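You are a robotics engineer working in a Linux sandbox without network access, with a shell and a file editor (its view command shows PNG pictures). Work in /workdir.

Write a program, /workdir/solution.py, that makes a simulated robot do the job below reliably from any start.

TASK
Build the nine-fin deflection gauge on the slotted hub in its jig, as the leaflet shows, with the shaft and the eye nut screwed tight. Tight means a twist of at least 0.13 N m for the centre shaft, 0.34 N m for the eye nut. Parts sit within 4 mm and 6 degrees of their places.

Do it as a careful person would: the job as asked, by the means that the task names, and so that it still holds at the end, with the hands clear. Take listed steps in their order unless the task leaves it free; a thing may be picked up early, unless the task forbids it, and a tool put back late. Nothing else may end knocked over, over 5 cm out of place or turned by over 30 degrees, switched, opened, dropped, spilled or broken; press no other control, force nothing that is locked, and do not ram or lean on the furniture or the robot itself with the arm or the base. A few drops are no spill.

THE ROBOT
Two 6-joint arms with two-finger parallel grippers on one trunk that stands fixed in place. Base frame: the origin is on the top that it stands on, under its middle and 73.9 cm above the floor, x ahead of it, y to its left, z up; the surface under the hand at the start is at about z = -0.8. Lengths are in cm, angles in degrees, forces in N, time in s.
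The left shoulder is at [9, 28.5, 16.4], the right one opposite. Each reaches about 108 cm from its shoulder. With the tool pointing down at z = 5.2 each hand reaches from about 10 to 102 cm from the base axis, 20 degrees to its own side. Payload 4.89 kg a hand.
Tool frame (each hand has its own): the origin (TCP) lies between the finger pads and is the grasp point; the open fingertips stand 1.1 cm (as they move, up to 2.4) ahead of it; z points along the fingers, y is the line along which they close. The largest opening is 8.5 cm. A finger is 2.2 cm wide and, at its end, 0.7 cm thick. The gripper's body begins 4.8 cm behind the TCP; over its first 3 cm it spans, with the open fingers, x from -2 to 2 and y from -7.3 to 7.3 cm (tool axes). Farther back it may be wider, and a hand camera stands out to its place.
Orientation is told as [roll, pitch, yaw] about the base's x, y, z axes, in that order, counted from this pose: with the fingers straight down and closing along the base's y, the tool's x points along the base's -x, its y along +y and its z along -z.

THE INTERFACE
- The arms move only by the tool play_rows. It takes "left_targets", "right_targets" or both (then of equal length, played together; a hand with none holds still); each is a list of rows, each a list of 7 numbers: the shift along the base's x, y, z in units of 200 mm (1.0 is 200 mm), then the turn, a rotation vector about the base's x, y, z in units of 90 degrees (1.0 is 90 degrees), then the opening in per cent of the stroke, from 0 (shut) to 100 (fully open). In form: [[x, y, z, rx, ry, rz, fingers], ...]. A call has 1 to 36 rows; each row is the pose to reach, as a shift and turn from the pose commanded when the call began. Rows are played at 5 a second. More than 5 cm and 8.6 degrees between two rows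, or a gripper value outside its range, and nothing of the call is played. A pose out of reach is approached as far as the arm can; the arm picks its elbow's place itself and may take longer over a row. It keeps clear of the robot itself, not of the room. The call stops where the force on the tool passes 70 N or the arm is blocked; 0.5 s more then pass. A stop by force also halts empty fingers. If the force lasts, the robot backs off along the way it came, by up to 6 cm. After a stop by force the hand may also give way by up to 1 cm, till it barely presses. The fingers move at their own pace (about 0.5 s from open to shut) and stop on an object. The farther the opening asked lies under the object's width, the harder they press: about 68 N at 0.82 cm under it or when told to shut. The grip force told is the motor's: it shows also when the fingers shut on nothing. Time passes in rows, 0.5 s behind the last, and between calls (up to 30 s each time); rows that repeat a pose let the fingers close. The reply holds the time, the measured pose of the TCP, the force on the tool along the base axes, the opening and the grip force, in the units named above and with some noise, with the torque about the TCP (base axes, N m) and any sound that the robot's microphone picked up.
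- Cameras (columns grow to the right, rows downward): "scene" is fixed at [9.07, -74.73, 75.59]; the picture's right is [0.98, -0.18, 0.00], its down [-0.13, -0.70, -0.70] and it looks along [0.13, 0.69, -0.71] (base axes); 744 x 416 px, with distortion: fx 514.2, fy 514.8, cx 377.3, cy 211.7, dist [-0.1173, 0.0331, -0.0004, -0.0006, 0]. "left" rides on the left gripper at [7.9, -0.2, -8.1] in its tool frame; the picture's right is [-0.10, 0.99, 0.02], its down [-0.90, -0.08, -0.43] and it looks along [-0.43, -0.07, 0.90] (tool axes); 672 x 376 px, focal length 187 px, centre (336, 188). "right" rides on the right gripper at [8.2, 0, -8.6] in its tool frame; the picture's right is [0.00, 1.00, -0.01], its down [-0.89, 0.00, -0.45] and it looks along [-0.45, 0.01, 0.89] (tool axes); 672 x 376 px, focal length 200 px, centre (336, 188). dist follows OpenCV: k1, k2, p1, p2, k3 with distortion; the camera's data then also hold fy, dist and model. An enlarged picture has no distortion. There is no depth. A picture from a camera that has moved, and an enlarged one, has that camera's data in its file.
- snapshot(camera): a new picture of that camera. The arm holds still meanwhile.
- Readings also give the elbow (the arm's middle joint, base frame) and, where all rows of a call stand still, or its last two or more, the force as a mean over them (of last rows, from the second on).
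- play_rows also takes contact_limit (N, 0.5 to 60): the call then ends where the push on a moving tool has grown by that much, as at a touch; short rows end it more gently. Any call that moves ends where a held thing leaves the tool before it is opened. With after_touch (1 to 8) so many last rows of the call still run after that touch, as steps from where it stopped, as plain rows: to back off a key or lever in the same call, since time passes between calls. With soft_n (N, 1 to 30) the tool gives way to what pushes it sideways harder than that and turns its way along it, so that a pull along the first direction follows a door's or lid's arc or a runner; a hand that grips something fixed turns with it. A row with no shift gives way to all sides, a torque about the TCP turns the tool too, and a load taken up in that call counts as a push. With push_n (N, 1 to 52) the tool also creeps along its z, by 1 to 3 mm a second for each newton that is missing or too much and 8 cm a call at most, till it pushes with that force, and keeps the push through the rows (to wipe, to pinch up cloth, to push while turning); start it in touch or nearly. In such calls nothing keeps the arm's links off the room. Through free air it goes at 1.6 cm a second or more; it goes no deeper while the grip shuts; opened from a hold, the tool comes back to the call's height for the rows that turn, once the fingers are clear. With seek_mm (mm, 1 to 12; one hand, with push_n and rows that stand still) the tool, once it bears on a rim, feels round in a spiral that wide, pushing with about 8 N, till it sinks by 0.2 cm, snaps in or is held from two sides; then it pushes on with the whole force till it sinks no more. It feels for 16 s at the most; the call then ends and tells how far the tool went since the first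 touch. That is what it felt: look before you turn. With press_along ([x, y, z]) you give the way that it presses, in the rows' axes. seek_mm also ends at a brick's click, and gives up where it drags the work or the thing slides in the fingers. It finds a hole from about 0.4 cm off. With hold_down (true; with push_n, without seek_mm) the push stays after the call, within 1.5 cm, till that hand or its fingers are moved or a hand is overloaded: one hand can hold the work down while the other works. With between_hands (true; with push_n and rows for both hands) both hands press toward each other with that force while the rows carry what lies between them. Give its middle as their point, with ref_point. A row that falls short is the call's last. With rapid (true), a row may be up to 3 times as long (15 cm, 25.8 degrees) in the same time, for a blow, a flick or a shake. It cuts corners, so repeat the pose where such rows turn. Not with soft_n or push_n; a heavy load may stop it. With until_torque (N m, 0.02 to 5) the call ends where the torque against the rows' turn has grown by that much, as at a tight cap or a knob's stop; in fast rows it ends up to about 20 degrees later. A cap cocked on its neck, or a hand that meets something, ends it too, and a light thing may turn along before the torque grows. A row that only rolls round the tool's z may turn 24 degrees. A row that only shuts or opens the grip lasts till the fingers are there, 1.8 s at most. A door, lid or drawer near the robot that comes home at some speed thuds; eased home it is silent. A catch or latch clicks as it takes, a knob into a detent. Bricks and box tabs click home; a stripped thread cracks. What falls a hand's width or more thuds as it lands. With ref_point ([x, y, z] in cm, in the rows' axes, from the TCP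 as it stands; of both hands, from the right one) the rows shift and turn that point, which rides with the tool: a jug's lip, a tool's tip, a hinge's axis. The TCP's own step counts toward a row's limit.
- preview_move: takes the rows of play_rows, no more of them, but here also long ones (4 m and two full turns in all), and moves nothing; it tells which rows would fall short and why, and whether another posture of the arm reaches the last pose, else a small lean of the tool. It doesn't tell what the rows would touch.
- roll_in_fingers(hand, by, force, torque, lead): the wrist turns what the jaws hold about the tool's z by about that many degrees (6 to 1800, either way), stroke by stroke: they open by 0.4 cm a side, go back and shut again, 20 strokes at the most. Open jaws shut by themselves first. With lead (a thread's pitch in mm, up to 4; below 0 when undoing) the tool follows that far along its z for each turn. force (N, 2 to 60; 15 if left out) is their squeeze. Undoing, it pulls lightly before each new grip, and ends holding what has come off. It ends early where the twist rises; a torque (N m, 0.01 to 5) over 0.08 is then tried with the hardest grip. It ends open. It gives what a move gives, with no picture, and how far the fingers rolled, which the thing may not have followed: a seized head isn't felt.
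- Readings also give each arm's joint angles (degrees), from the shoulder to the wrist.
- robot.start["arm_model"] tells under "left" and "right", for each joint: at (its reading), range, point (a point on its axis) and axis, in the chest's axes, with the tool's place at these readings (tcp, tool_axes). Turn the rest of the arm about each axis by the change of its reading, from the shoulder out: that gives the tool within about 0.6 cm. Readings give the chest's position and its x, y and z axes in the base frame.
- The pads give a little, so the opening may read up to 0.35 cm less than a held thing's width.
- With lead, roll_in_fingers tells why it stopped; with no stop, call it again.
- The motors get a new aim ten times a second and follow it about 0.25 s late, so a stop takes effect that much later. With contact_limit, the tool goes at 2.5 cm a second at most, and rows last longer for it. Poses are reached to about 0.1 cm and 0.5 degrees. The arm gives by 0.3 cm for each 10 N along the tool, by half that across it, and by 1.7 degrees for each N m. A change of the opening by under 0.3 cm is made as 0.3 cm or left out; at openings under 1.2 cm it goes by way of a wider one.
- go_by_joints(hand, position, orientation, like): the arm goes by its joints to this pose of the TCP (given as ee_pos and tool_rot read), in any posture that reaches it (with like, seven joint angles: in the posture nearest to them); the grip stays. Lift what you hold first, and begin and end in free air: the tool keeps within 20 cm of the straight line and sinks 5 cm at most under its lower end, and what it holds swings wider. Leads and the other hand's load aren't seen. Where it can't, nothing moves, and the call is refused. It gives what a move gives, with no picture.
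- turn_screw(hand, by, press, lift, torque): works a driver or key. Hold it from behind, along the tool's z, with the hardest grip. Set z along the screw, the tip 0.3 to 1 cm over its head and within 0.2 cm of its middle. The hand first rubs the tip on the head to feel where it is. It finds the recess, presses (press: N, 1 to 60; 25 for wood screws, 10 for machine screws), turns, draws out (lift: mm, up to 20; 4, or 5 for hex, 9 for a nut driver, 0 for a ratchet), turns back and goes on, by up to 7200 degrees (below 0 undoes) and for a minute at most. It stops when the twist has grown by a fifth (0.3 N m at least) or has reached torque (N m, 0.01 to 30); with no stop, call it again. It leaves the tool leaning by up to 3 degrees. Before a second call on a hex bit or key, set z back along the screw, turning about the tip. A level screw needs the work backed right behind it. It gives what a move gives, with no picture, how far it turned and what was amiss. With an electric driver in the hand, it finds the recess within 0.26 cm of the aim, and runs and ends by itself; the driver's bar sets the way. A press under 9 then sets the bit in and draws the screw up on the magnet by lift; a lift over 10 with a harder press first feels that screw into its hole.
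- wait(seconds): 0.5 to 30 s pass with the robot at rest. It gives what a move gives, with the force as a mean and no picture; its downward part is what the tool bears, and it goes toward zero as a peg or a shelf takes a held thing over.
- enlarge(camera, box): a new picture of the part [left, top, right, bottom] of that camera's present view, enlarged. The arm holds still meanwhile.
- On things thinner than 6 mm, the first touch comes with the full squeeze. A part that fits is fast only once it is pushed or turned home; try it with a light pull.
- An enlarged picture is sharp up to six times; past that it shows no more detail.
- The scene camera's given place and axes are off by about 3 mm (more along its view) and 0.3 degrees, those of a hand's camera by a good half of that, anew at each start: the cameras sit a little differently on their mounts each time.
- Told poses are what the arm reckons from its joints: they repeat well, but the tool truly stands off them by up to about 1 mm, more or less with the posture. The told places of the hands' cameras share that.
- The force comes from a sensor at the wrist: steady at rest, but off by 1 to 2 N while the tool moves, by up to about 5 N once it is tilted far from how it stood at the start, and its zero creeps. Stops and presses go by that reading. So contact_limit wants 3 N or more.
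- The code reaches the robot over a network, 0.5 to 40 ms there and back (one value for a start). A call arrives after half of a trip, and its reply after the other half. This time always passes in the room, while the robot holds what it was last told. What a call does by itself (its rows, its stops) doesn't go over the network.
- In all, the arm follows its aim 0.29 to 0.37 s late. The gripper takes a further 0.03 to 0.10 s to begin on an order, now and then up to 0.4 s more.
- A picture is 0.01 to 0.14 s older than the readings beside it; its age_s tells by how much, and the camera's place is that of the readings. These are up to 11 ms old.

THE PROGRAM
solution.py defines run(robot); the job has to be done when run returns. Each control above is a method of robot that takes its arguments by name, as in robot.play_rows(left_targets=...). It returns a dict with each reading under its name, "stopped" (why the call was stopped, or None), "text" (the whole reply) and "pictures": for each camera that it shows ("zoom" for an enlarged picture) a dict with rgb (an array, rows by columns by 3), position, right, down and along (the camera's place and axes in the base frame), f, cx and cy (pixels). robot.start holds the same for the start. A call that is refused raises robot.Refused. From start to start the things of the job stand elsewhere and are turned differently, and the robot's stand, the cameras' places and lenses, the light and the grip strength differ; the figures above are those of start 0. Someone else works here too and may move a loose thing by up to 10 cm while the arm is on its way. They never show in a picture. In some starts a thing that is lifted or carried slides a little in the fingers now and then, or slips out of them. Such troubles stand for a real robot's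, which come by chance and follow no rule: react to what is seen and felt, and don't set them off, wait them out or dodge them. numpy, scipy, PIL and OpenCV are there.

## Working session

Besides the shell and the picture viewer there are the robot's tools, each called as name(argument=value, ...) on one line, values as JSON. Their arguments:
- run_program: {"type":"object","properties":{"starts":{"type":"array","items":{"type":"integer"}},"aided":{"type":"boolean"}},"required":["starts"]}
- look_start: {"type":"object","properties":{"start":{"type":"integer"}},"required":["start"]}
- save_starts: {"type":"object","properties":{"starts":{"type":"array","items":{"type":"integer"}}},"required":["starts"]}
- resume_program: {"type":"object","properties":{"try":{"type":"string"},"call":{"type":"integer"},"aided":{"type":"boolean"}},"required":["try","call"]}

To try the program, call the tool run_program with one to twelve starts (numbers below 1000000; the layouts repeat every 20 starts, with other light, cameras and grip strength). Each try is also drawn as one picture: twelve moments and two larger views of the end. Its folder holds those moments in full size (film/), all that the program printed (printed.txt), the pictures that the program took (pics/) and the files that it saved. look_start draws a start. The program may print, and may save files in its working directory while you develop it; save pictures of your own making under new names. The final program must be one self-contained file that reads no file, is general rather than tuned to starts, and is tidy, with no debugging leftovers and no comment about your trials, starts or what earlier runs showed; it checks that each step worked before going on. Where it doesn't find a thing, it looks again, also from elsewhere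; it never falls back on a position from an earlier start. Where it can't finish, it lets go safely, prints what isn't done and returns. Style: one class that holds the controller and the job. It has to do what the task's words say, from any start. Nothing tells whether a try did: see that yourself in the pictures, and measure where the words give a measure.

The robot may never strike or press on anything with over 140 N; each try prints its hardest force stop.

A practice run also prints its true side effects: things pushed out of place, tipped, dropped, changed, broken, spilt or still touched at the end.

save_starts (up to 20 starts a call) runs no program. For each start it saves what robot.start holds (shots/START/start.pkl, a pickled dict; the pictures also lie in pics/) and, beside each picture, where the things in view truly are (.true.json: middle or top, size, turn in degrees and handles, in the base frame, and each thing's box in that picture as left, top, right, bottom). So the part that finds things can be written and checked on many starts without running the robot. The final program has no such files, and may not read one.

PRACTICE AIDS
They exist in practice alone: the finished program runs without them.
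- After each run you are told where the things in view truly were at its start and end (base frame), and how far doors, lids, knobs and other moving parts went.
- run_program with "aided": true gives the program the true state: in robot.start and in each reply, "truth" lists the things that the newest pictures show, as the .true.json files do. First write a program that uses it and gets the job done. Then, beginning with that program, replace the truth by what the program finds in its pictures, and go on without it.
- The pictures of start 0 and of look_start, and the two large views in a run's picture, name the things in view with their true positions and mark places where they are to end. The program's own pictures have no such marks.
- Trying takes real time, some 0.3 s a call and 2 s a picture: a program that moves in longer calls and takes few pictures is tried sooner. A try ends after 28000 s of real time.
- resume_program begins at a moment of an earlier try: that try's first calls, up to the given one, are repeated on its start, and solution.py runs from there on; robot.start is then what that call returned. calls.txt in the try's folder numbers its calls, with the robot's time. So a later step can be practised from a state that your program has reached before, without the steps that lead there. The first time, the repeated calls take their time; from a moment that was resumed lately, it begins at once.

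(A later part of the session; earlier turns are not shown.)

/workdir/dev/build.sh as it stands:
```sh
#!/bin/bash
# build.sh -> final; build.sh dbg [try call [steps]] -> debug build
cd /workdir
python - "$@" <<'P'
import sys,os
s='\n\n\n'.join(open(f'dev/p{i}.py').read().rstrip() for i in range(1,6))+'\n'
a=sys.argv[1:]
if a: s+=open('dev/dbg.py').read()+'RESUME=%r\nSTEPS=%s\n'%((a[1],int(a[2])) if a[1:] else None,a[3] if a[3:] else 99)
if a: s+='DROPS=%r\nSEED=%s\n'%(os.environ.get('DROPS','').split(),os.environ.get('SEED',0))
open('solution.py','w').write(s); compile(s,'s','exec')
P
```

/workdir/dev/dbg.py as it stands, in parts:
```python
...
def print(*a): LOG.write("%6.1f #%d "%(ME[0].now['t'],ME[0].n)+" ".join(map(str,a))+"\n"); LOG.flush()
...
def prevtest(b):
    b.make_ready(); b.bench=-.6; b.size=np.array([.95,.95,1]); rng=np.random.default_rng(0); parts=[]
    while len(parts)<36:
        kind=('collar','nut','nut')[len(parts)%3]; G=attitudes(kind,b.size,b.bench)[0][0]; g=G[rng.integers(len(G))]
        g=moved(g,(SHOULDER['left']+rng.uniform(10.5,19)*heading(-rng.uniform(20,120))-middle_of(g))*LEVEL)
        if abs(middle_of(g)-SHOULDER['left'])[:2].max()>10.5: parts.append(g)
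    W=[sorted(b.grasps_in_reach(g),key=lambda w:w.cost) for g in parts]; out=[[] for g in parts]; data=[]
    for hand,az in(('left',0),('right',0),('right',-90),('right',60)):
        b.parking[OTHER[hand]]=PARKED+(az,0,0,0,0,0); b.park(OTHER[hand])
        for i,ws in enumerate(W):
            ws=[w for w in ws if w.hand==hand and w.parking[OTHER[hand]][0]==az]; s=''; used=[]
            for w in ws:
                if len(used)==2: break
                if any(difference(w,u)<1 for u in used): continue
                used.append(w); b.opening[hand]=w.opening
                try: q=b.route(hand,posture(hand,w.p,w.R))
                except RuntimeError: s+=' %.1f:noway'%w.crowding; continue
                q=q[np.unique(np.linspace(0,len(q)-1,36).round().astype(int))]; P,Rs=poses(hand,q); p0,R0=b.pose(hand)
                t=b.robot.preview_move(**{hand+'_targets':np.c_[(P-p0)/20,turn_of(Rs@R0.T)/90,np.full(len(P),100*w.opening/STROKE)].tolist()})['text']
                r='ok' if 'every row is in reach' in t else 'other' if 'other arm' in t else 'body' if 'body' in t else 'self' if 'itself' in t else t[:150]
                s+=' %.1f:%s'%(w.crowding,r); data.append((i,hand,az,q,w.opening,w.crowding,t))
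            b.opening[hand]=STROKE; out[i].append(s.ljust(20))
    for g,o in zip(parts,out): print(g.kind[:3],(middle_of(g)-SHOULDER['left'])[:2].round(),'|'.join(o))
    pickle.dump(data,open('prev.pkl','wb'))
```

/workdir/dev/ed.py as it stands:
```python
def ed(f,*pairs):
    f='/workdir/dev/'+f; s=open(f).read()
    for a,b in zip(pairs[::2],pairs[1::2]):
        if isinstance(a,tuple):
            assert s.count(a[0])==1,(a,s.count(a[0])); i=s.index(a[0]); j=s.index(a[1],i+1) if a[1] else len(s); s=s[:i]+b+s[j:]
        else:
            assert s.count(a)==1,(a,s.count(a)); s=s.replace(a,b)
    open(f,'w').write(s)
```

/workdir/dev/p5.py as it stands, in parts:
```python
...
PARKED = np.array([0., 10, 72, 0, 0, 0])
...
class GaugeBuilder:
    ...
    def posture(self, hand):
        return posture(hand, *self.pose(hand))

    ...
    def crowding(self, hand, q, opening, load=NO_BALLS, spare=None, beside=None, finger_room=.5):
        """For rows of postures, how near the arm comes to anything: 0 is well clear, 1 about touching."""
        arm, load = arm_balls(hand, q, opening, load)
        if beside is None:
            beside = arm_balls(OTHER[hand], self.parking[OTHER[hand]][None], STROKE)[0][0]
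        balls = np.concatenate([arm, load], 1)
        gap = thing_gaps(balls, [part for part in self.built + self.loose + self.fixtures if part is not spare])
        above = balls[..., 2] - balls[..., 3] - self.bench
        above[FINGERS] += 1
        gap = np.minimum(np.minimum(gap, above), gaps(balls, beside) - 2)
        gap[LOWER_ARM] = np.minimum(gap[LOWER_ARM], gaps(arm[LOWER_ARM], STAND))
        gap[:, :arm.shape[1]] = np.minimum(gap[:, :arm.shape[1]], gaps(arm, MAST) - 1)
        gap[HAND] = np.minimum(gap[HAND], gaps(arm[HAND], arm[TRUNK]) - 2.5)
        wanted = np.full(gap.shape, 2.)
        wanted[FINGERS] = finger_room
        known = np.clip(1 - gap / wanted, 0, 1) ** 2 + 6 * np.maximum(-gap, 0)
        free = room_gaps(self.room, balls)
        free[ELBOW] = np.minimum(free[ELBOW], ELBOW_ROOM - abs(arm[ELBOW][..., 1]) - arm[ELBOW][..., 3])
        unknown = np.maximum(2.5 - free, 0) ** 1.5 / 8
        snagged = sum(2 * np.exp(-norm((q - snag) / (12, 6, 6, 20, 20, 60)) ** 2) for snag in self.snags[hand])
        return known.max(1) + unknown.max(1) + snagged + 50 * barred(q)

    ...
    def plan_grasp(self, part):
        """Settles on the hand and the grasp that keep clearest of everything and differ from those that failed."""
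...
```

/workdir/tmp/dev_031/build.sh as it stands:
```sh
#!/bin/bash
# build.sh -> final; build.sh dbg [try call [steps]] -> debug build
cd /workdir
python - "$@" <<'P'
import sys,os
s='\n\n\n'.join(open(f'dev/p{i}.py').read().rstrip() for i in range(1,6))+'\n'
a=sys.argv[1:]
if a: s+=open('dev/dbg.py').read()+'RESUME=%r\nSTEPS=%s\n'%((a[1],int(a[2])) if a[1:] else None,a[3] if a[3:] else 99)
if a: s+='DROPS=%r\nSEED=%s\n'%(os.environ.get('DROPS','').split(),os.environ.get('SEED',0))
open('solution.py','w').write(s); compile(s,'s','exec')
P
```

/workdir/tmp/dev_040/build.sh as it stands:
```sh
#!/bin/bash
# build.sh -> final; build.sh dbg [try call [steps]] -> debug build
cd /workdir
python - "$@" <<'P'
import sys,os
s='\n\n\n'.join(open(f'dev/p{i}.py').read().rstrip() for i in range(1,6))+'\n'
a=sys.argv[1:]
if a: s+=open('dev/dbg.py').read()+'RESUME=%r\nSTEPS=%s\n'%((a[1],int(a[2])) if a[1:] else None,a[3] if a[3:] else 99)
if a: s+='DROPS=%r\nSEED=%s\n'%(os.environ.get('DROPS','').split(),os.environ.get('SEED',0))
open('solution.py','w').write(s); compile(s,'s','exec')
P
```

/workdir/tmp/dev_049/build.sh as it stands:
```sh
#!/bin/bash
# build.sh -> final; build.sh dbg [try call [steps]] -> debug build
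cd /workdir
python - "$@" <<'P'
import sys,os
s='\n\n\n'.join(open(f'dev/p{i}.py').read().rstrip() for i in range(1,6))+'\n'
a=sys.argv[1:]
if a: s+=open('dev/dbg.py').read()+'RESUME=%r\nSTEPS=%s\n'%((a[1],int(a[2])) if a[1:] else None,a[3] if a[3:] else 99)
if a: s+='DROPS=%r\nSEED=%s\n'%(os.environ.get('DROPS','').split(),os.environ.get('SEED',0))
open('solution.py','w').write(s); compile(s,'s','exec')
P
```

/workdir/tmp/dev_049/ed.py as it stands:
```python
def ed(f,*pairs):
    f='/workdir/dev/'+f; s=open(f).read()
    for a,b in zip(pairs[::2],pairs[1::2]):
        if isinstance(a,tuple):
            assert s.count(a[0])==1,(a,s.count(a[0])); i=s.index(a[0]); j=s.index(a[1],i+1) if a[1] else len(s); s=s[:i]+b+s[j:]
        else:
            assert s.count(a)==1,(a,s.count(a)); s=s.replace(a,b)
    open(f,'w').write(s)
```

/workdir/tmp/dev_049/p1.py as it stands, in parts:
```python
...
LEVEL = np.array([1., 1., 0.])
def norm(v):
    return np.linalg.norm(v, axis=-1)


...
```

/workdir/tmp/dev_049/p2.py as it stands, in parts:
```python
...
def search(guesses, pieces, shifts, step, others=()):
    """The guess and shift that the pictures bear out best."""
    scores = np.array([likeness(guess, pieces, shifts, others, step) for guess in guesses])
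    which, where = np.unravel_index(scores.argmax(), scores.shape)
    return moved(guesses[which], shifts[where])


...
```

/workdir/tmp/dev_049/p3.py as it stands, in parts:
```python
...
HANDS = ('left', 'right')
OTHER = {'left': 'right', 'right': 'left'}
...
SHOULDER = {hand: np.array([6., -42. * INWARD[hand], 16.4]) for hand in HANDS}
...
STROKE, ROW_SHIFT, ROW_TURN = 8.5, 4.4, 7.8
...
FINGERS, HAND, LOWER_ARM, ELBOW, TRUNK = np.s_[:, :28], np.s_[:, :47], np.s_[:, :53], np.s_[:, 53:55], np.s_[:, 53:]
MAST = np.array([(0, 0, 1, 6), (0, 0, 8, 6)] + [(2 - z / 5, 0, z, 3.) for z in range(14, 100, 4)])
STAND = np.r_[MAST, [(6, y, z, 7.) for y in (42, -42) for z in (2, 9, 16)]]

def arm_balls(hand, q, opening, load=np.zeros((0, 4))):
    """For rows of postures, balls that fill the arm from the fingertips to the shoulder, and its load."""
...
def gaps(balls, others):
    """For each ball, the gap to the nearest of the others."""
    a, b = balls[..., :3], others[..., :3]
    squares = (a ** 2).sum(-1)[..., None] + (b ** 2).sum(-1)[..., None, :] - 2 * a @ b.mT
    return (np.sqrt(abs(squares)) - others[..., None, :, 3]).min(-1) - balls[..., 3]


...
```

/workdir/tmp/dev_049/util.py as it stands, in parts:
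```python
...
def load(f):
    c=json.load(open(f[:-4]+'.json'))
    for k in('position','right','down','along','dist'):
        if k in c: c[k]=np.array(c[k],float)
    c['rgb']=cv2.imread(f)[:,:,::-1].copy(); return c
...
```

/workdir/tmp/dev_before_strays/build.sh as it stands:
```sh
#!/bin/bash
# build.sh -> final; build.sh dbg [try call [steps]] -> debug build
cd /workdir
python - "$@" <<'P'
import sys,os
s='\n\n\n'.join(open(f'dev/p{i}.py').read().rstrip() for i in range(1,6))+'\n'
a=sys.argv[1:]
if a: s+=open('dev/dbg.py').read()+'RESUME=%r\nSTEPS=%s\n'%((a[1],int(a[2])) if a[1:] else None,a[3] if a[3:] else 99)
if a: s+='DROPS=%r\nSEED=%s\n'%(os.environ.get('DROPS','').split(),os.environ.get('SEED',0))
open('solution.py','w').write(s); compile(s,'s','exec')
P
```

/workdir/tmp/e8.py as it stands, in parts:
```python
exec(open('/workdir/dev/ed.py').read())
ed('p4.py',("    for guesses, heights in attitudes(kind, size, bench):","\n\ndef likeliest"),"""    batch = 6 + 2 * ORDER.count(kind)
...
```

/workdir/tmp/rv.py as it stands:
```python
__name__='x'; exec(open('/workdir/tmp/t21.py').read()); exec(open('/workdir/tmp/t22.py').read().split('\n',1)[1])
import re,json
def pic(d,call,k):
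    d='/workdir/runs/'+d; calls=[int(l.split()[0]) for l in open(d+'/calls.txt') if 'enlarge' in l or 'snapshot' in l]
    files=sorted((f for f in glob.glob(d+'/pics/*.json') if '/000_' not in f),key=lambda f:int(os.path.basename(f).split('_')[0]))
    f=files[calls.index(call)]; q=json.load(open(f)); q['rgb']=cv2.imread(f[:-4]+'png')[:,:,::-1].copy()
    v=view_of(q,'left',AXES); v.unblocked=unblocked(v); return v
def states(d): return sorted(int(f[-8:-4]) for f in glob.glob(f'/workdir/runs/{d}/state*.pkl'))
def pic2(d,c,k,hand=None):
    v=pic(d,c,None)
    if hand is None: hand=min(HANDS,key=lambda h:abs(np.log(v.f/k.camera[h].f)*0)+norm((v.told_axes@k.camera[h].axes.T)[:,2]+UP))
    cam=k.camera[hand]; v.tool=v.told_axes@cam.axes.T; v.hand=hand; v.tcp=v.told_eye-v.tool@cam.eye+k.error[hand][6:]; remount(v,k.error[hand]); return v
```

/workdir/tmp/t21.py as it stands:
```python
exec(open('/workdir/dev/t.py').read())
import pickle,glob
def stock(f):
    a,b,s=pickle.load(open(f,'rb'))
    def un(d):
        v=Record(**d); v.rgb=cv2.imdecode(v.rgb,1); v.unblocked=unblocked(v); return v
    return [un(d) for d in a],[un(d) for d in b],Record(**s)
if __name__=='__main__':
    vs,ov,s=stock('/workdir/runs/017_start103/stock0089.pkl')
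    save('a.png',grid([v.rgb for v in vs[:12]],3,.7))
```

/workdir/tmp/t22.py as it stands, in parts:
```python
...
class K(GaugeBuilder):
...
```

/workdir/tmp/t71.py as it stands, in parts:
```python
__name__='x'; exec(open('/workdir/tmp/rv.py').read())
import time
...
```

```bash
cd /workdir; cat > tmp/t72.py <<'E'
__name__='x'; exec(open('/workdir/tmp/rv.py').read())
D=pickle.load(open('/workdir/runs/052_start411/prev.pkl','rb')); n=collections=0
import collections; C=collections.Counter()
for i,hand,az,q,op,cr,t in D:
    arm=arm_balls(hand,q,op)[0]; oth=arm_balls(OTHER[hand],(PARKED+(az,0,0,0,0,0))[None],STROKE)[0][0]
    kind='ok' if 'every row' in t else 'j6' if 'joint 6' in t else 'other' if 'other arm' in t else 'body'
    C[kind]+=1
    if kind=='ok':
        if C[kind]%9==0: print(kind,hand,az,'mast %.1f base %.1f oth %.1f'%(gaps(arm,MAST).min(),gaps(arm[LOWER_ARM],STAND[-6:]).min(),gaps(arm,oth).min()),q[-1].round())
        continue
    rows=[int(x) for x in re.search(r'row ([\d, ]+)\(',t)[1].replace(',',' ').split()]; r=rows[0]-1
    if kind=='j6' and C[kind]>7: continue
    g=[gaps(arm[r],MAST),gaps(arm[r][:53],STAND[-6:]),gaps(arm[r],oth)]
    print(kind,hand,az,'%d-%d/%d'%(rows[0],rows[-1],len(q)),' '.join('%.1f(%d)'%(x.min(),x.argmin()) for x in g),q[r].round(),re.search(r'short by (.*?) deg',t)[1])
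print(C)
import pickle; s=pickle.load(open('/workdir/shots/11/start.pkl','rb')); print([(j['at'],j['range']) for j in s['arm_model']['right']['joints']] if 'joints' in s['arm_model']['right'] else s['arm_model']['right'])
E
OMP_NUM_THREADS=1 python tmp/t72.py | sed 's/  */ /g; s/\. / /g' | cut -c1-200
```

```text
ok left 0 mast 15.9 base 5.6 oth 40.3 [-17 24 2 17 25 -54.]
ok left 0 mast 5.0 base 12.4 oth 30.0 [-114 35 3 36 23 151.]
body left 0 18-22/22 8.4(39) 4.8(0) 30.9(39) [-64 27 15 42 6 -7.] 3.4 cm and 0.0
ok left 0 mast 14.7 base 4.3 oth 35.2 [-35 22 2 12 16 127.]
body left 0 25-25/32 14.3(54) 6.7(21) 39.7(54) [ 13 24 22 29 6 169.] 1.1 cm and 182.0
ok left 0 mast 15.9 base 8.2 oth 40.4 [-16 25 3 18 9 153.]
ok left 0 mast 16.2 base 4.1 oth 40.4 [ 0 23 2 26 15 153.]
body left 0 19-24/24 16.5(39) 5.6(21) 35.5(40) [-46 23 18 28 12 159.] 0.4 cm and 0.0
ok left 0 mast 9.0 base 5.6 oth 31.5 [-56 23 2 29 7 167.]
other right 0 29-31/31 7.5(54) 6.4(21) 3.1(42) [64 71 4 2 20 96.] 2.6 cm and 0.0
other right 0 26-31/31 8.8(54) 7.9(27) 6.8(23) [ 63 73 12 11 16 121.] 2.4 cm and 197.0
j6 right 0 25-32/32 13.2(54) 20.6(27) 15.8(42) [ 56 65 14 -0 -0 130.] 0.8 cm and 54.0
other right 0 28-30/30 7.1(54) 4.8(21) 4.7(42) [ 63 75 2 15 26 121.] 3.5 cm and 289.0
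j6 right 0 24-36/36 12.8(54) 23.0(21) 15.0(44) [ 58 69 30 8 3 129.] 0.7 cm and 57.0
other right 0 31-36/36 2.8(54) 1.3(6) 2.8(6) [71 81 17 0 -0 4.] 2.4 cm and 0.0
other right 0 28-28/31 6.6(54) 7.1(27) 5.9(42) [ 64 77 4 11 16 121.] 2.6 cm and 215.0
other right 0 28-30/30 9.2(54) 8.6(21) 2.8(42) [63 67 6 2 20 97.] 2.6 cm and 0.0
other right 0 25-30/30 10.2(54) 9.4(27) 6.3(23) [ 62 69 12 11 16 122.] 2.2 cm and 187.0
j6 right 0 25-33/33 13.5(54) 18.6(27) 13.6(21) [ 57 65 16 7 5 123.] 0.8 cm and 63.0
j6 right 0 26-32/32 11.1(54) 18.4(33) 13.1(42) [ 59 69 12 -0 -0 122.] 0.8 cm and 62.0
j6 right 0 25-33/33 12.0(54) 17.5(27) 13.9(21) [ 58 69 18 7 5 122.] 0.8 cm and 64.0
ok right 0 mast 6.1 base 6.2 oth 3.0 [68 70 3 0 -0 67.]
other right 0 28-33/33 6.4(54) 5.8(21) 6.8(23) [ 65 78 12 11 16 120.] 2.6 cm and 211.0
other right 0 28-30/30 7.0(54) 4.4(21) 4.3(42) [ 63 75 2 15 26 121.] 3.5 cm and 292.0
other right 0 29-29/32 6.3(54) 6.9(21) 6.1(42) [ 64 78 4 11 16 121.] 2.6 cm and 216.0
ok right 0 mast 12.5 base 12.4 oth 7.0 [55 55 3 -9 41 77.]
j6 right 0 25-32/32 14.0(54) 20.9(27) 15.6(42) [ 56 63 14 -0 -0 130.] 0.7 cm and 54.0
body right -90 29-31/31 4.3(54) 2.8(29) 9.2(31) [71 72 2 0 0 -1.] 1.9 cm and 1.0
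other right -90 32-36/36 9.9(44) 0.6(6) 2.3(6) [ 80 67 14 -4 9 -111.] 3.9 cm and 0.0
body right -90 30-32/32 4.5(54) 1.5(27) 3.4(42) [83 69 2 0 -0 54.] 2.9 cm and 3.0
j6 right -90 25-32/32 13.2(54) 20.6(27) 26.8(27) [ 56 65 14 -0 -0 130.] 0.8 cm and 54.0
other right -90 32-35/35 7.7(54) 2.5(42) 3.1(42) [ 81 67 8 -10 1 8.] 2.1 cm and 0.0
other right -90 30-34/34 6.8(54) 1.8(42) 3.1(42) [ 83 67 7 -9 -4 -21.] 1.2 cm and 1.0
body right -90 31-33/33 5.1(54) 1.8(20) 7.4(29) [72 72 5 0 0 -2.] 3.0 cm and 0.0
ok right -90 mast 4.1 base 2.5 oth 8.6 [72 72 2 0 0 28.]
body right -90 31-33/33 2.4(54) 1.0(33) 8.6(35) [ 71 78 2 -0 0 -161.] 3.4 cm and 2.0
body right -90 33-34/34 5.7(54) 2.1(6) 7.3(31) [ 77 67 2 0 0 -77.] 2.6 cm and 0.0
body right -90 32-33/33 6.1(54) 2.5(29) 5.5(31) [ 79 67 3 0 0 -79.] 2.2 cm and 0.0
body right -90 30-34/34 3.7(54) 2.0(20) 7.5(29) [71 76 7 0 0 29.] 0.8 cm and 1.0
body right -90 30-32/32 5.1(54) 1.3(27) 3.7(42) [81 67 2 -6 8 54.] 3.1 cm and 3.0
ok right -90 mast 6.0 base 5.5 oth 11.0 [70 68 2 0 0 30.]
ok right -90 mast 4.1 base 4.5 oth 12.6 [ 68 77 2 0 0 -28.]
other right -90 31-34/34 4.3(54) 1.3(33) 6.5(13) [ 72 75 9 -0 0 -162.] 3.6 cm and 0.0
body right -90 30-34/34 4.3(54) 1.7(20) 7.2(29) [71 74 7 -8 6 39.] 2.7 cm and 2.0
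other right -90 27-33/33 9.9(44) 1.9(0) 3.0(0) [ 74 62 19 -16 26 -123.] 1.2 cm and 1.0
body right -90 30-34/34 3.4(54) 1.9(42) 7.9(29) [71 77 7 0 0 39.] 0.4 cm and 0.0
body right -90 29-31/31 4.7(54) 2.0(42) 5.6(31) [ 77 69 2 0 0 -17.] 1.8 cm and 1.0
body right -90 29-31/31 4.7(54) 2.2(42) 4.1(42) [77 69 2 0 0 63.] 1.2 cm and 1.0
ok right -90 mast 5.4 base 4.6 oth 6.2 [86 66 2 0 -0 64.]
body right -90 28-30/30 5.9(54) 3.5(6) 9.4(40) [ 73 67 2 0 0 -73.] 0.5 cm and 0.0
body right -90 31-32/32 6.1(54) 2.7(29) 7.5(31) [ 76 67 3 0 0 -76.] 1.7 cm and 0.0
body right -90 33-34/34 5.0(54) 2.1(33) 4.1(42) [81 68 2 0 0 59.] 2.7 cm and 0.0
other right -90 32-36/36 9.3(54) 1.3(27) 5.5(27) [78 68 14 0 -0 87.] 1.2 cm and 0.0
body right -90 29-31/31 5.2(54) 0.9(27) 4.8(42) [77 67 2 -3 10 73.] 3.7 cm and 5.0
body right 60 27-30/30 6.8(54) 1.8(20) 4.3(31) [ 81 66 4 0 0 -81.] 1.2 cm and 0.0
body right 60 28-30/30 4.7(54) 2.3(29) 6.0(46) [ 86 70 3 -0 0 -101.] 4.4 cm and 0.0
body right 60 29-31/31 6.1(54) 2.6(20) 4.7(31) [ 83 67 3 -1 -10 -83.] 2.6 cm and 0.0
body right 60 30-32/32 5.7(54) 2.4(20) 5.1(42) [ 83 65 2 -8 -19 -67.] 1.1 cm and 0.0
ok right 60 mast 3.9 base 8.3 oth 6.6 [ 88 66 3 0 0 -58.]
body right 60 29-36/36 5.2(44) 4.8(13) 6.9(40) [ 85 64 2 -6 -1 101.] 0.1 cm and 164.0
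other right 60 27-33/33 5.4(44) 8.6(27) 4.5(13) [ 75 59 11 -5 -7 107.] 1.0 cm and 89.0
ok right 60 mast 5.3 base 9.9 oth 5.8 [ 67 54 2 -24 18 35.]
body right 60 30-32/32 4.7(44) 3.8(14) 3.6(42) [ 81 62 2 -17 -10 -29.] 1.2 cm and 1.0
body right 60 32-36/36 3.6(49) 3.6(20) 6.8(42) [ 91 68 3 0 -32 -70.] 0.6 cm and 4.0
body right 60 30-32/32 5.6(54) 3.3(20) 3.8(42) [ 83 66 2 -6 -8 -53.] 4.1 cm and 1.0
other right 60 31-36/36 5.1(49) 1.8(13) 4.7(7) [ 90 67 14 -7 -25 93.] 0.8 cm and 185.0
body right 60 30-33/33 6.6(54) 1.4(20) 4.3(29) [ 84 66 4 -6 -19 -70.] 1.3 cm and 0.0
Counter({'ok': 132, 'body': 28, 'j6': 19, 'other': 18})
{'at': [13.5, 3.93, 0.0, 86.92, 90.87, 89.95, 13.57], 'range': [[-170.0, 170.0], [-95.0, 112.0], [0.0, 0.0], [2.0, 164.0], [-66.0, 273.0], [-170.0, 170.0], [-175.0, 175.0]], 'point': [[6.0, -42.0, 0.0
```

```bash
cd /workdir; cat > tmp/t73.py <<'E'
__name__='x'; exec(open('/workdir/tmp/rv.py').read())
D=pickle.load(open('/workdir/runs/052_start411/prev.pkl','rb')); X=[]
for i,hand,az,q,op,cr,t in D:
    if abs(q[:,0]+q[:,5]).max()>172: continue
    arm=arm_balls(hand,q,op)[0]; oth=arm_balls(OTHER[hand],(PARKED+(az,0,0,0,0,0))[None],STROKE)[0][0]
    b,o=gaps(arm[HAND],STAND[-6:]).min(0),gaps(arm[HAND],oth).min(0)
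    X.append(('every row' in t,b[:28].min(),b[28:].min(),o[:28].min(),o[28:].min(),hand=='left'))
X=np.array(X); ok=X[:,0]>0
for lo,hi in pairwise((0,1,2,2.5,3,3.5,4,5,99)):
    m=X[:,1:5].min(1); s=(m>=lo)&(m<hi); b=X[:,1:3].min(1)<X[:,3:5].min(1); print(lo,hi,'base ok/all',(ok&s&b).sum(),(s&b).sum(),'other',(ok&s&~b).sum(),(s&~b).sum())
print(X[~ok&(X[:,1:5].min(1)>2.5)].round(1))
E
OMP_NUM_THREADS=1 python tmp/t73.py
```

```text
0 1 base ok/all 0 5 other 0 0
1 2 base ok/all 8 23 other 0 0
2 2.5 base ok/all 2 8 other 1 1
2.5 3 base ok/all 4 6 other 3 4
3 3.5 base ok/all 13 14 other 1 2
3.5 4 base ok/all 8 9 other 4 5
4 5 base ok/all 36 37 other 8 8
5 99 base ok/all 35 36 other 9 9
[[ 0.   4.7  6.1 39.8 28.1  1. ]
 [ 0.   5.5  6.3 40.5 32.8  1. ]
 [ 0.   6.4  7.   4.7  3.1  0. ]
 [ 0.   8.4  9.1  4.4  2.6  0. ]
 [ 0.   2.9  2.8 10.9  9.2  0. ]
 [ 0.   3.5  3.7 11.8  9.4  0. ]
 [ 0.   2.6  2.7  4.2  3.5  0. ]
 [ 0.   3.8  4.   5.9  3.6  0. ]
 [ 0.   3.3  3.3  5.1  3.8  0. ]]
```

```bash
cd /workdir; cat > tmp/t74.py <<'E'
__name__='x'; exec(open('/workdir/tmp/rv.py').read())
seen=set()
for d in sorted(glob.glob('/workdir/runs/049_*')+glob.glob('/workdir/runs/044_*'),key=lambda d:int(d[-3:])%20):
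    d=os.path.basename(d); lay=int(d[-3:])%20
    L=open(f'/workdir/runs/{d}/log.txt').read()
    for kind in('shaft','fin','cap','washer','collar','nut'):
        a=int(re.findall(r'#(\d+) MOUNT '+kind,L)[0 if kind=='fin' else -1]); k=K(d,a); k.tried_grasps=[]; k.snags={h:[] for h in HANDS}
        for part in [p for p in k.loose if p.kind==kind]:
            if min(norm((part.p-S)*LEVEL) for S in SHOULDER.values())>24: continue
            w=k.plan_grasp(part); print(lay,kind,w.hand,'park %d cost %.1f'%(w.parking[OTHER[w.hand]][0],w.cost),posture(w.hand,w.p,w.R).round())
E
export OMP_NUM_THREADS=1; python tmp/t74.py > tmp/a.txt; python - <<'E'
exec(open('/workdir/dev/ed.py').read())
ed('p3.py',"STAND = np.r_[MAST, [(6, y, z, 7.) for y in (42, -42) for z in (2, 9, 16)]]","BASES = np.array([(6, y, z, 7.) for y in (42, -42) for z in (2, 9, 16)])\nSTAND = np.r_[MAST, BASES]")
ed('p5.py',"gap[HAND] = np.minimum(gap[HAND], gaps(arm[HAND], arm[TRUNK]) - 2.5)","gap[HAND] = np.minimum(gap[HAND], np.minimum(gaps(arm[HAND], arm[TRUNK]), gaps(arm[HAND], BASES)) - 2.5)")
E
python tmp/t74.py > tmp/b.txt; wc -l tmp/b.txt; diff tmp/a.txt tmp/b.txt | grep '^[<>]'
```

```text
32 tmp/b.txt
< 0 collar right park 0 cost 1.1 [ 17.  22.   2.  15. -13.  41.]
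> 0 collar right park 0 cost 1.2 [ 17.  22.   2.  15. -13.  41.]
< 0 collar right park 0 cost 1.1 [ 17.  22.   2.  15. -13.  41.]
> 0 collar right park 0 cost 1.2 [  17.   22.    2.   15.  -13. -139.]
< 3 collar left park 0 cost 0.6 [-69.  80.   2.   0.   0.  -1.]
> 3 collar left park 0 cost 0.7 [-69.  80.   2.   0.   0. -51.]
< 5 fin left park 0 cost 0.7 [-69.  83.  12.   0.   0.  96.]
< 5 washer left park 90 cost 2.0 [-80.  66.   2.   0.   0.   0.]
> 5 fin left park 0 cost 1.0 [-69.  83.  12.   0.   0. -84.]
> 5 washer left park 90 cost 2.0 [-80.  66.   2.   0.   0.  40.]
< 12 nut left park 90 cost 2.1 [ -83.   65.    2.   -0.    0. -159.]
> 12 nut left park 90 cost 2.6 [ -85.   62.    2.   -8.    6. -142.]
```

```bash
cd /workdir; dev/build.sh dbg; df -h /workdir | tail -1
```

```text
/dev/vda        252G   11G   71G  14% /
```

run_program(starts=[461,462,463,464,465,466,467,472,485,492])

```text
start 461: the program ran to its end; ended at 1037 s after 506 calls; force stops 0; side effects: none; picture: runs/053_start461/film.png
truly, at the start (base frame, cm): gauge fin middle [32.1, -16.8, 7.4], turned -155.0 degrees; gauge fin middle [33.7, -20.3, 7.4], turned -155.0 degrees; gauge fin middle [35.3, -23.7, 7.4], turned -155.0 degrees; gauge fin middle [37.0, -27.2, 7.4], turned -155.0 degrees; gauge fin middle [38.6, -30.7, 7.4], turned -155.0 degrees; gauge fin middle [45.0, -11.2, 7.4], turned -164.0 degrees; gauge fin middle [46.1, -14.9, 7.4], turned -164.0 degrees; gauge fin middle [47.1, -18.6, 7.4], turned -164.0 degrees; gauge fin middle [48.1, -22.3, 7.4], turned -164.0 degrees; nose cap middle [20.5, 16.4, 1.8], turned 119.0 degrees; brass washer middle [25.4, -9.6, 0.1], turned -143.0 degrees; red collar middle [18.4, -24.5, 0.3], turned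 39.0 degrees; centre shaft middle [51.0, 31.5, 8.9], turned 86.0 degrees; eye nut middle [32.7, -40.5, 0.8], turned -31.0 degrees; leaflet middle [66.3, -18.4, 12.1], turned -78.0 degrees; parts board middle [52.5, 24.8, 1.1], turned -67.0 degrees
truly, at the end (base frame, cm): gauge fin middle [40.5, -0.9, 10.8], turned -11.0 degrees; gauge fin middle [33.5, -3.3, 10.8], turned -131.0 degrees; gauge fin middle [32.1, -0.7, 10.8], turned -171.0 degrees; gauge fin middle [32.6, 2.1, 10.8], turned 149.0 degrees; gauge fin middle [40.0, 2.0, 10.8], turned 29.0 degrees; gauge fin middle [39.0, -3.4, 10.8], turned -51.0 degrees; gauge fin middle [36.3, -4.3, 10.8], turned -91.0 degrees; gauge fin middle [37.8, 3.9, 10.8], turned 69.0 degrees; gauge fin middle [34.9, 3.9, 10.8], turned 109.0 degrees; nose cap middle [36.3, -0.1, 18.0], turned 107.0 degrees; brass washer middle [36.3, 0.0, 20.1], turned -154.0 degrees; red collar middle [36.3, -0.1, 20.8], turned 27.0 degrees; centre shaft middle [36.3, 0.0, 14.5], turned -116.0 degrees; eye nut middle [36.3, 0.0, 24.0], turned 56.0 degrees

start 462: the program ran to its end; ended at 1181 s after 545 calls; force stops 0; side effects: none; picture: runs/053_start462/film.png
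truly, at the start (base frame, cm): gauge fin middle [38.4, 36.1, 7.2], turned -173.0 degrees; gauge fin middle [38.8, 32.1, 7.2], turned -173.0 degrees; gauge fin middle [39.3, 28.0, 7.2], turned -173.0 degrees; gauge fin middle [39.8, 23.9, 7.2], turned -173.0 degrees; gauge fin middle [40.3, 19.8, 7.2], turned -173.0 degrees; gauge fin middle [35.3, -8.1, 7.2], turned -132.0 degrees; gauge fin middle [38.4, -10.9, 7.2], turned -132.0 degrees; gauge fin middle [41.4, -13.7, 7.2], turned -132.0 degrees; gauge fin middle [44.4, -16.4, 7.2], turned -132.0 degrees; nose cap middle [13.8, 12.3, 1.2], turned 95.0 degrees; brass washer middle [6.6, -8.4, -0.5], turned -111.0 degrees; red collar middle [5.8, -18.2, -0.3], turned 170.0 degrees; centre shaft middle [25.6, -7.8, 8.8], turned -36.0 degrees; eye nut middle [32.7, -21.8, 0.2], turned -30.0 degrees; leaflet middle [66.0, -12.6, 13.5], turned -81.0 degrees; fin holder middle [40.8, -11.3, 0.5], turned -42.0 degrees
truly, at the end (base frame, cm): gauge fin middle [25.0, 9.2, 10.8], turned -173.0 degrees; gauge fin middle [25.7, 12.3, 10.8], turned 147.0 degrees; gauge fin middle [28.2, 14.1, 10.8], turned 107.0 degrees; gauge fin middle [33.6, 12.0, 10.8], turned 27.0 degrees; gauge fin middle [31.3, 14.0, 10.8], turned 67.0 degrees; gauge fin middle [32.3, 6.2, 10.8], turned -53.0 degrees; gauge fin middle [34.0, 8.8, 10.8], turned -13.0 degrees; gauge fin middle [29.3, 5.3, 10.8], turned -93.0 degrees; gauge fin middle [26.5, 6.5, 10.8], turned -133.0 degrees; nose cap middle [29.6, 9.8, 18.4], turned 122.0 degrees; brass washer middle [29.6, 9.8, 20.7], turned -165.0 degrees; red collar middle [29.6, 9.8, 21.4], turned -165.0 degrees; centre shaft middle [29.5, 9.8, 14.7], turned 95.0 degrees; eye nut middle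 [29.5, 9.8, 24.9], turned -47.0 degrees

start 463: the program ran to its end; ended at 1114 s after 544 calls; force stops 0; side effects: none; picture: runs/053_start463/film.png
truly, at the start (base frame, cm): gauge fin middle [55.8, 32.0, 7.7], turned 137.0 degrees; gauge fin middle [52.8, 28.9, 7.7], turned 137.0 degrees; gauge fin middle [49.9, 25.7, 7.7], turned 137.0 degrees; gauge fin middle [47.0, 22.6, 7.7], turned 137.0 degrees; gauge fin middle [44.1, 19.4, 7.7], turned 137.0 degrees; gauge fin middle [49.3, -16.2, 7.7], turned -176.0 degrees; gauge fin middle [49.6, -20.4, 7.7], turned -176.0 degrees; gauge fin middle [50.0, -24.7, 7.7], turned -176.0 degrees; gauge fin middle [50.3, -29.0, 7.7], turned -176.0 degrees; nose cap middle [30.7, 23.0, 1.8], turned 46.0 degrees; brass washer middle [52.0, -40.6, 0.0], turned -122.0 degrees; red collar middle [22.3, -37.2, 0.2], turned 75.0 degrees; centre shaft middle [35.0, -20.3, 9.4], turned -26.0 degrees; eye nut middle [33.1, -11.8, 0.8], turned 177.0 degrees; fin holder middle [51.0, 24.7, 1.1], turned -133.0 degrees; oil can middle [67.6, 51.8, 9.8], turned -104.0 degrees
truly, at the end (base frame, cm): gauge fin middle [36.0, -3.1, 11.4], turned -178.0 degrees; gauge fin middle [37.0, -0.1, 11.4], turned 142.0 degrees; gauge fin middle [39.8, 1.6, 11.4], turned 101.0 degrees; gauge fin middle [42.9, 1.1, 11.4], turned 62.0 degrees; gauge fin middle [45.0, -1.3, 11.4], turned 22.0 degrees; gauge fin middle [43.2, -7.0, 11.4], turned -58.0 degrees; gauge fin middle [45.1, -4.4, 11.4], turned -18.0 degrees; gauge fin middle [40.0, -7.6, 11.4], turned -98.0 degrees; gauge fin middle [37.2, -6.1, 11.4], turned -138.0 degrees; nose cap middle [40.7, -2.9, 19.0], turned 27.0 degrees; brass washer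 middle [40.7, -2.9, 21.3], turned -60.0 degrees; red collar middle [40.7, -2.9, 22.0], turned 138.0 degrees; centre shaft middle [40.7, -3.0, 15.3], turned 7.0 degrees; eye nut middle [40.7, -3.0, 25.5], turned 154.0 degrees

start 464: the program ran to its end; ended at 1083 s after 521 calls; force stops 0; side effects: none; picture: runs/053_start464/film.png
truly, at the start (base frame, cm): gauge fin middle [52.6, 29.4, 8.2], turned 157.0 degrees; gauge fin middle [51.0, 25.5, 8.2], turned 157.0 degrees; gauge fin middle [49.3, 21.5, 8.2], turned 157.0 degrees; gauge fin middle [47.6, 17.6, 8.2], turned 157.0 degrees; gauge fin middle [46.0, 13.7, 8.2], turned 157.0 degrees; gauge fin middle [47.9, -21.3, 8.2], turned 178.0 degrees; gauge fin middle [47.7, -25.5, 8.2], turned 178.0 degrees; gauge fin middle [47.5, -29.8, 8.2], turned 178.0 degrees; gauge fin middle [47.4, -34.1, 8.2], turned 178.0 degrees; nose cap middle [15.8, 18.9, 2.0], turned 99.0 degrees; brass washer middle [54.5, -1.7, 0.1], turned 114.0 degrees; red collar middle [29.8, 11.7, 0.4], turned 91.0 degrees; centre shaft middle [26.6, -24.0, 9.9], turned -32.0 degrees; eye nut middle [39.1, -16.1, 0.9], turned -162.0 degrees; leaflet middle [69.4, -29.2, 13.9], turned -99.0 degrees; fin holder middle [49.0, -27.7, 1.3], turned -92.0 degrees
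truly, at the end (base frame, cm): gauge fin middle [34.9, -1.8, 12.0], turned 170.0 degrees; gauge fin middle [36.5, 1.1, 12.0], turned 129.0 degrees; gauge fin middle [39.6, 2.2, 12.0], turned 90.0 degrees; gauge fin middle [44.2, -1.7, 12.0], turned 10.0 degrees; gauge fin middle [42.6, 1.1, 12.0], turned 50.0 degrees; gauge fin middle [43.6, -4.9, 12.0], turned -30.0 degrees; gauge fin middle [41.1, -7.0, 12.0], turned -71.0 degrees; gauge fin middle [37.9, -7.0, 12.0], turned -110.0 degrees; gauge fin middle [35.4, -4.9, 12.0], turned -150.0 degrees; nose cap middle [39.5, -2.6, 20.0], turned 109.0 degrees; red collar middle [39.5, -2.6, 23.1], turned 58.0 degrees; centre shaft middle [39.5, -2.6, 16.1], turned 64.0 degrees; eye nut middle [39.5, -2.6, 26.8], turned -80.0 degrees
truly, parts that move: alcohol spray trigger turns from 0 (shut) to 20 (open) degrees: -0 at the start, -0 to -0 on the way, -0 at the end

start 465: the program ran to its end; ended at 1260 s after 612 calls; force stops 0; side effects: none; picture: runs/053_start465/film.png
truly, at the start (base frame, cm): gauge fin middle [37.5, -38.8, 7.2], turned -4.0 degrees; gauge fin middle [37.8, -35.0, 7.2], turned -4.0 degrees; gauge fin middle [38.0, -31.2, 7.2], turned -4.0 degrees; gauge fin middle [38.3, -27.4, 7.2], turned -4.0 degrees; gauge fin middle [38.6, -23.5, 7.2], turned -4.0 degrees; gauge fin middle [19.2, -33.2, 7.2], turned -153.0 degrees; gauge fin middle [21.0, -36.7, 7.2], turned -153.0 degrees; gauge fin middle [22.7, -40.1, 7.2], turned -153.0 degrees; gauge fin middle [24.4, -43.5, 7.2], turned -153.0 degrees; nose cap middle [18.9, 12.3, 1.7], turned 95.0 degrees; brass washer middle [4.0, -25.8, 0.0], turned 125.0 degrees; red collar middle [45.3, -39.5, 0.2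], turned 48.0 degrees; centre shaft middle [47.9, 2.1, 8.8], turned -87.0 degrees; eye nut middle [13.7, -18.3, 0.7], turned -83.0 degrees; slotted hub middle [28.5, -7.2, 4.3], turned -87.0 degrees; fin holder middle [36.7, -31.1, 1.0], turned 86.0 degrees
truly, at the end (base frame, cm): gauge fin middle [32.4, -5.7, 10.7], turned 20.0 degrees; gauge fin middle [24.2, -7.1, 10.7], turned -179.0 degrees; gauge fin middle [27.7, -2.9, 10.7], turned 100.0 degrees; gauge fin middle [25.2, -4.4, 10.7], turned 141.0 degrees; gauge fin middle [30.6, -10.7, 10.7], turned -60.0 degrees; gauge fin middle [25.3, -9.9, 10.7], turned -139.0 degrees; gauge fin middle [27.8, -11.3, 10.7], turned -99.0 degrees; gauge fin middle [32.5, -8.5, 10.7], turned -20.0 degrees; gauge fin middle [30.6, -3.4, 10.7], turned 61.0 degrees; nose cap middle [28.5, -7.1, 17.8], turned 76.0 degrees; red collar middle [28.4, -7.1, 20.6], turned 108.0 degrees; centre shaft middle [28.5, -7.1, 14.3], turned -60.0 degrees; eye nut middle [28.5, -7.1, 23.8], turned -115.0 degrees

start 466: the program ran to its end; ended at 1112 s after 549 calls; force stops 0; side effects: none; picture: runs/053_start466/film.png
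truly, at the start (base frame, cm): gauge fin middle [39.1, -13.4, 6.5], turned 175.0 degrees; gauge fin middle [38.8, -17.2, 6.5], turned 175.0 degrees; gauge fin middle [38.4, -21.0, 6.5], turned 175.0 degrees; gauge fin middle [38.1, -24.8, 6.5], turned 175.0 degrees; gauge fin middle [37.8, -28.5, 6.5], turned 175.0 degrees; gauge fin middle [55.2, 20.7, 6.5], turned 142.0 degrees; gauge fin middle [52.9, 17.7, 6.5], turned 142.0 degrees; gauge fin middle [50.5, 14.7, 6.5], turned 142.0 degrees; gauge fin middle [48.2, 11.7, 6.5], turned 142.0 degrees; nose cap middle [19.1, 26.1, 1.0], turned 29.0 degrees; brass washer middle [45.1, 4.0, -0.7], turned 52.0 degrees; red collar middle [18.0, -27.7, -0.5], turned 34.0 degrees; centre shaft middle [23.0, -5.2, 8.0], turned 53.0 degrees; eye nut middle [27.0, -26.4, 0.4], turned -2.0 degrees; alcohol spray trigger middle [57.1, 46.5, 15.2], turned to -0.0 degrees (shut 0.0, open 20.0); leaflet middle [58.3, -25.4, 11.1], turned -99.0 degrees
truly, at the end (base frame, cm): gauge fin middle [37.9, 3.2, 9.9], turned -32.0 degrees; gauge fin middle [35.6, 1.4, 9.9], turned -72.0 degrees; gauge fin middle [32.7, 1.5, 9.9], turned -112.0 degrees; gauge fin middle [30.6, 3.4, 9.9], turned -151.0 degrees; gauge fin middle [30.2, 6.3, 9.9], turned 168.0 degrees; gauge fin middle [31.7, 8.8, 9.9], turned 128.0 degrees; gauge fin middle [34.5, 9.7, 9.9], turned 88.0 degrees; gauge fin middle [38.5, 6.1, 9.9], turned 8.0 degrees; gauge fin middle [37.2, 8.6, 9.9], turned 48.0 degrees; nose cap middle [34.3, 5.4, 17.0], turned -39.0 degrees; brass washer middle [34.3, 5.4, 19.2], turned 100.0 degrees; red collar middle [34.3, 5.4, 19.8], turned 42.0 degrees; centre shaft middle [34.3, 5.4, 13.6], turned -104.0 degrees; eye nut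 middle [34.3, 5.4, 23.1], turned -4.0 degrees
truly, parts that move: alcohol spray trigger turns from 0 (shut) to 20 (open) degrees: -0 at the start, -0 to -0 on the way, -0 at the end

start 467: the program ran to its end; ended at 1075 s after 511 calls; force stops 0; side effects: none; picture: runs/053_start467/film.png
truly, at the start (base frame, cm): gauge fin middle [41.1, 25.2, 8.4], turned -173.0 degrees; gauge fin middle [41.6, 21.1, 8.4], turned -173.0 degrees; gauge fin middle [42.2, 17.0, 8.4], turned -173.0 degrees; gauge fin middle [42.7, 12.8, 8.4], turned -173.0 degrees; gauge fin middle [43.3, 8.7, 8.4], turned -173.0 degrees; gauge fin middle [38.3, -13.7, 8.4], turned -165.0 degrees; gauge fin middle [39.4, -17.7, 8.4], turned -165.0 degrees; gauge fin middle [40.4, -21.7, 8.4], turned -165.0 degrees; gauge fin middle [41.5, -25.7, 8.4], turned -165.0 degrees; nose cap middle [16.2, 20.6, 1.7], turned -81.0 degrees; brass washer middle [18.4, -27.6, -0.3], turned -141.0 degrees; red collar middle [25.8, -41.3, -0.1], turned -11.0 degrees; centre shaft middle [26.2, -17.7, 10.3], turned -71.0 degrees; eye nut middle [32.3, -40.2, 0.4], turned 72.0 degrees; leaflet middle [63.9, -25.2, 12.8], turned -83.0 degrees; fin holder middle [41.2, -19.4, 0.9], turned -75.0 degrees
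truly, at the end (base frame, cm): gauge fin middle [25.7, -5.4, 12.6], turned -167.0 degrees; gauge fin middle [26.1, -2.2, 12.6], turned 152.0 degrees; gauge fin middle [28.4, -0.1, 12.6], turned 113.0 degrees; gauge fin middle [31.5, 0.0, 12.6], turned 73.0 degrees; gauge fin middle [34.1, -1.8, 12.6], turned 33.0 degrees; gauge fin middle [33.3, -7.7, 12.6], turned -47.0 degrees; gauge fin middle [30.4, -9.0, 12.6], turned -87.0 degrees; gauge fin middle [34.8, -5.0, 12.6], turned -7.0 degrees; gauge fin middle [27.4, -8.0, 12.6], turned -127.0 degrees; nose cap middle [30.2, -4.4, 21.2], turned -90.0 degrees; brass washer middle [30.2, -4.4, 23.8], turned -150.0 degrees; red collar middle [30.1, -4.4, 24.6], turned -21.0 degrees; centre shaft middle [30.2, -4.4, 17.0], turned 98.0 degrees; eye nut middle [30.2, -4.4, 28.5], turned 30.0 degrees

start 472: the program ran to its end; ended at 1168 s after 539 calls; force stops 0; side effects: none; picture: runs/053_start472/film.png
truly, at the start (base frame, cm): gauge fin middle [28.9, 24.4, 6.8], turned 179.0 degrees; gauge fin middle [28.8, 20.6, 6.8], turned 179.0 degrees; gauge fin middle [28.8, 16.8, 6.8], turned 179.0 degrees; gauge fin middle [28.7, 13.0, 6.8], turned 179.0 degrees; gauge fin middle [28.6, 9.1, 6.8], turned 179.0 degrees; gauge fin middle [39.9, -24.1, 6.8], turned 174.0 degrees; gauge fin middle [39.5, -27.9, 6.8], turned 174.0 degrees; gauge fin middle [39.0, -31.7, 6.8], turned 174.0 degrees; gauge fin middle [38.6, -35.5, 6.8], turned 174.0 degrees; nose cap middle [13.0, 7.7, 1.4], turned 167.0 degrees; brass washer middle [31.1, -18.4, -0.2], turned 175.0 degrees; red collar middle [39.6, -2.4, 0.0], turned -92.0 degrees; centre shaft middle [16.2, -14.2, 8.3], turned -78.0 degrees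; eye nut middle [1.3, -24.5, 0.9], turned -147.0 degrees; leaflet middle [57.1, -34.0, 12.4], turned -94.0 degrees; fin holder middle [40.5, -30.0, 0.8], turned -96.0 degrees
truly, at the end (base frame, cm): gauge fin middle [25.6, -5.9, 10.1], turned 175.0 degrees; gauge fin middle [26.8, -3.3, 10.1], turned 135.0 degrees; gauge fin middle [29.4, -2.0, 10.1], turned 95.0 degrees; gauge fin middle [33.9, -5.1, 10.1], turned 15.0 degrees; gauge fin middle [32.2, -2.7, 10.1], turned 56.0 degrees; gauge fin middle [31.6, -10.0, 10.1], turned -64.0 degrees; gauge fin middle [33.6, -7.9, 10.1], turned -24.0 degrees; gauge fin middle [28.8, -10.3, 10.1], turned -104.0 degrees; gauge fin middle [26.4, -8.7, 10.1], turned -144.0 degrees; nose cap middle [29.8, -6.2, 17.0], turned 144.0 degrees; brass washer middle [29.9, -6.2, 19.1], turned -169.0 degrees; red collar middle [29.9, -6.2, 19.7], turned -156.0 degrees; centre shaft middle [29.8, -6.2, 13.6], turned 23.0 degrees; eye nut middle [29.8, -6.2, 22.8], turned -116.0 degrees

start 485: the program ran to its end; ended at 1168 s after 546 calls; force stops 0; side effects: none; picture: runs/053_start485/film.png
truly, at the start (base frame, cm): gauge fin middle [37.5, -38.8, 7.2], turned -4.0 degrees; gauge fin middle [37.8, -35.0, 7.2], turned -4.0 degrees; gauge fin middle [38.0, -31.2, 7.2], turned -4.0 degrees; gauge fin middle [38.3, -27.4, 7.2], turned -4.0 degrees; gauge fin middle [38.6, -23.5, 7.2], turned -4.0 degrees; gauge fin middle [19.2, -33.2, 7.2], turned -153.0 degrees; gauge fin middle [21.0, -36.7, 7.2], turned -153.0 degrees; gauge fin middle [22.7, -40.1, 7.2], turned -153.0 degrees; gauge fin middle [24.4, -43.5, 7.2], turned -153.0 degrees; nose cap middle [18.9, 12.3, 1.7], turned 95.0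 degrees; brass washer middle [4.0, -25.8, 0.0], turned 125.0 degrees; red collar middle [45.3, -39.5, 0.2], turned 48.0 degrees; centre shaft middle [47.9, 2.1, 8.8], turned -87.0 degrees; eye nut middle [13.2, -18.4, 0.7], turned -83.0 degrees; leaflet middle [59.8, -35.1, 12.4], turned -90.0 degrees; parts board middle [45.6, 7.6, 1.0], turned 112.0 degrees
truly, at the end (base frame, cm): gauge fin middle [32.4, -8.5, 10.7], turned -20.0 degrees; gauge fin middle [24.3, -7.2, 10.7], turned -179.0 degrees; gauge fin middle [27.7, -3.0, 10.7], turned 101.0 degrees; gauge fin middle [25.3, -4.5, 10.7], turned 140.0 degrees; gauge fin middle [30.6, -10.7, 10.7], turned -60.0 degrees; gauge fin middle [25.3, -9.9, 10.7], turned -140.0 degrees; gauge fin middle [27.8, -11.3, 10.7], turned -100.0 degrees; gauge fin middle [30.5, -3.5, 10.7], turned 61.0 degrees; gauge fin middle [32.4, -5.7, 10.7], turned 21.0 degrees; nose cap middle [28.5, -7.2, 17.8], turned 76.0 degrees; brass washer middle [28.5, -7.2, 19.9], turned 150.0 degrees; red collar middle [28.5, -7.2, 20.6], turned 109.0 degrees; centre shaft middle [28.5, -7.2, 14.3], turned -60.0 degrees; eye nut middle [28.5, -7.2, 23.8], turned -112.0 degrees
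truly, parts that move: alcohol spray trigger turns from 0 (shut) to 20 (open) degrees: -0 at the start, -0 to -0 on the way, -0 at the end

start 492: the program ran to its end; ended at 1150 s after 537 calls; force stops 0; side effects: none; picture: runs/053_start492/film.png
truly, at the start (base frame, cm): gauge fin middle [28.9, 24.4, 6.8], turned 179.0 degrees; gauge fin middle [28.9, 20.6, 6.8], turned 179.0 degrees; gauge fin middle [28.8, 16.8, 6.8], turned 179.0 degrees; gauge fin middle [28.7, 13.0, 6.8], turned 179.0 degrees; gauge fin middle [28.6, 9.1, 6.8], turned 179.0 degrees; gauge fin middle [39.9, -24.1, 6.8], turned 174.0 degrees; gauge fin middle [39.5, -27.9, 6.8], turned 174.0 degrees; gauge fin middle [39.0, -31.7, 6.8], turned 174.0 degrees; gauge fin middle [38.6, -35.5, 6.8], turned 174.0 degrees; nose cap middle [13.0, 7.7, 1.4], turned 167.0 degrees; brass washer middle [31.1, -18.4, -0.2], turned 175.0 degrees; red collar middle [39.6, -2.4, 0.0], turned -92.0 degrees; eye nut middle [1.3, -24.5, 0.9], turned -147.0 degrees; leaflet middle [57.1, -34.0, 12.4], turned -94.0 degrees; fin holder middle [40.5, -30.0, 0.8], turned -96.0 degrees
truly, at the end (base frame, cm): gauge fin middle [25.6, -5.9, 10.1], turned 175.0 degrees; gauge fin middle [26.8, -3.2, 10.1], turned 135.0 degrees; gauge fin middle [29.5, -2.0, 10.1], turned 95.0 degrees; gauge fin middle [33.9, -5.2, 10.1], turned 15.0 degrees; gauge fin middle [32.2, -2.8, 10.1], turned 55.0 degrees; gauge fin middle [31.6, -10.0, 10.1], turned -65.0 degrees; gauge fin middle [33.6, -8.0, 10.1], turned -25.0 degrees; gauge fin middle [28.7, -10.4, 10.1], turned -105.0 degrees; gauge fin middle [26.3, -8.7, 10.1], turned -144.0 degrees; nose cap middle [29.8, -6.3, 17.0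], turned -177.0 degrees; brass washer middle [29.9, -6.3, 19.1], turned -170.0 degrees; red collar middle [29.8, -6.3, 19.7], turned -157.0 degrees; centre shaft middle [29.8, -6.2, 13.6], turned 22.0 degrees; eye nut middle [29.8, -6.2, 22.8], turned -42.0 degrees
```

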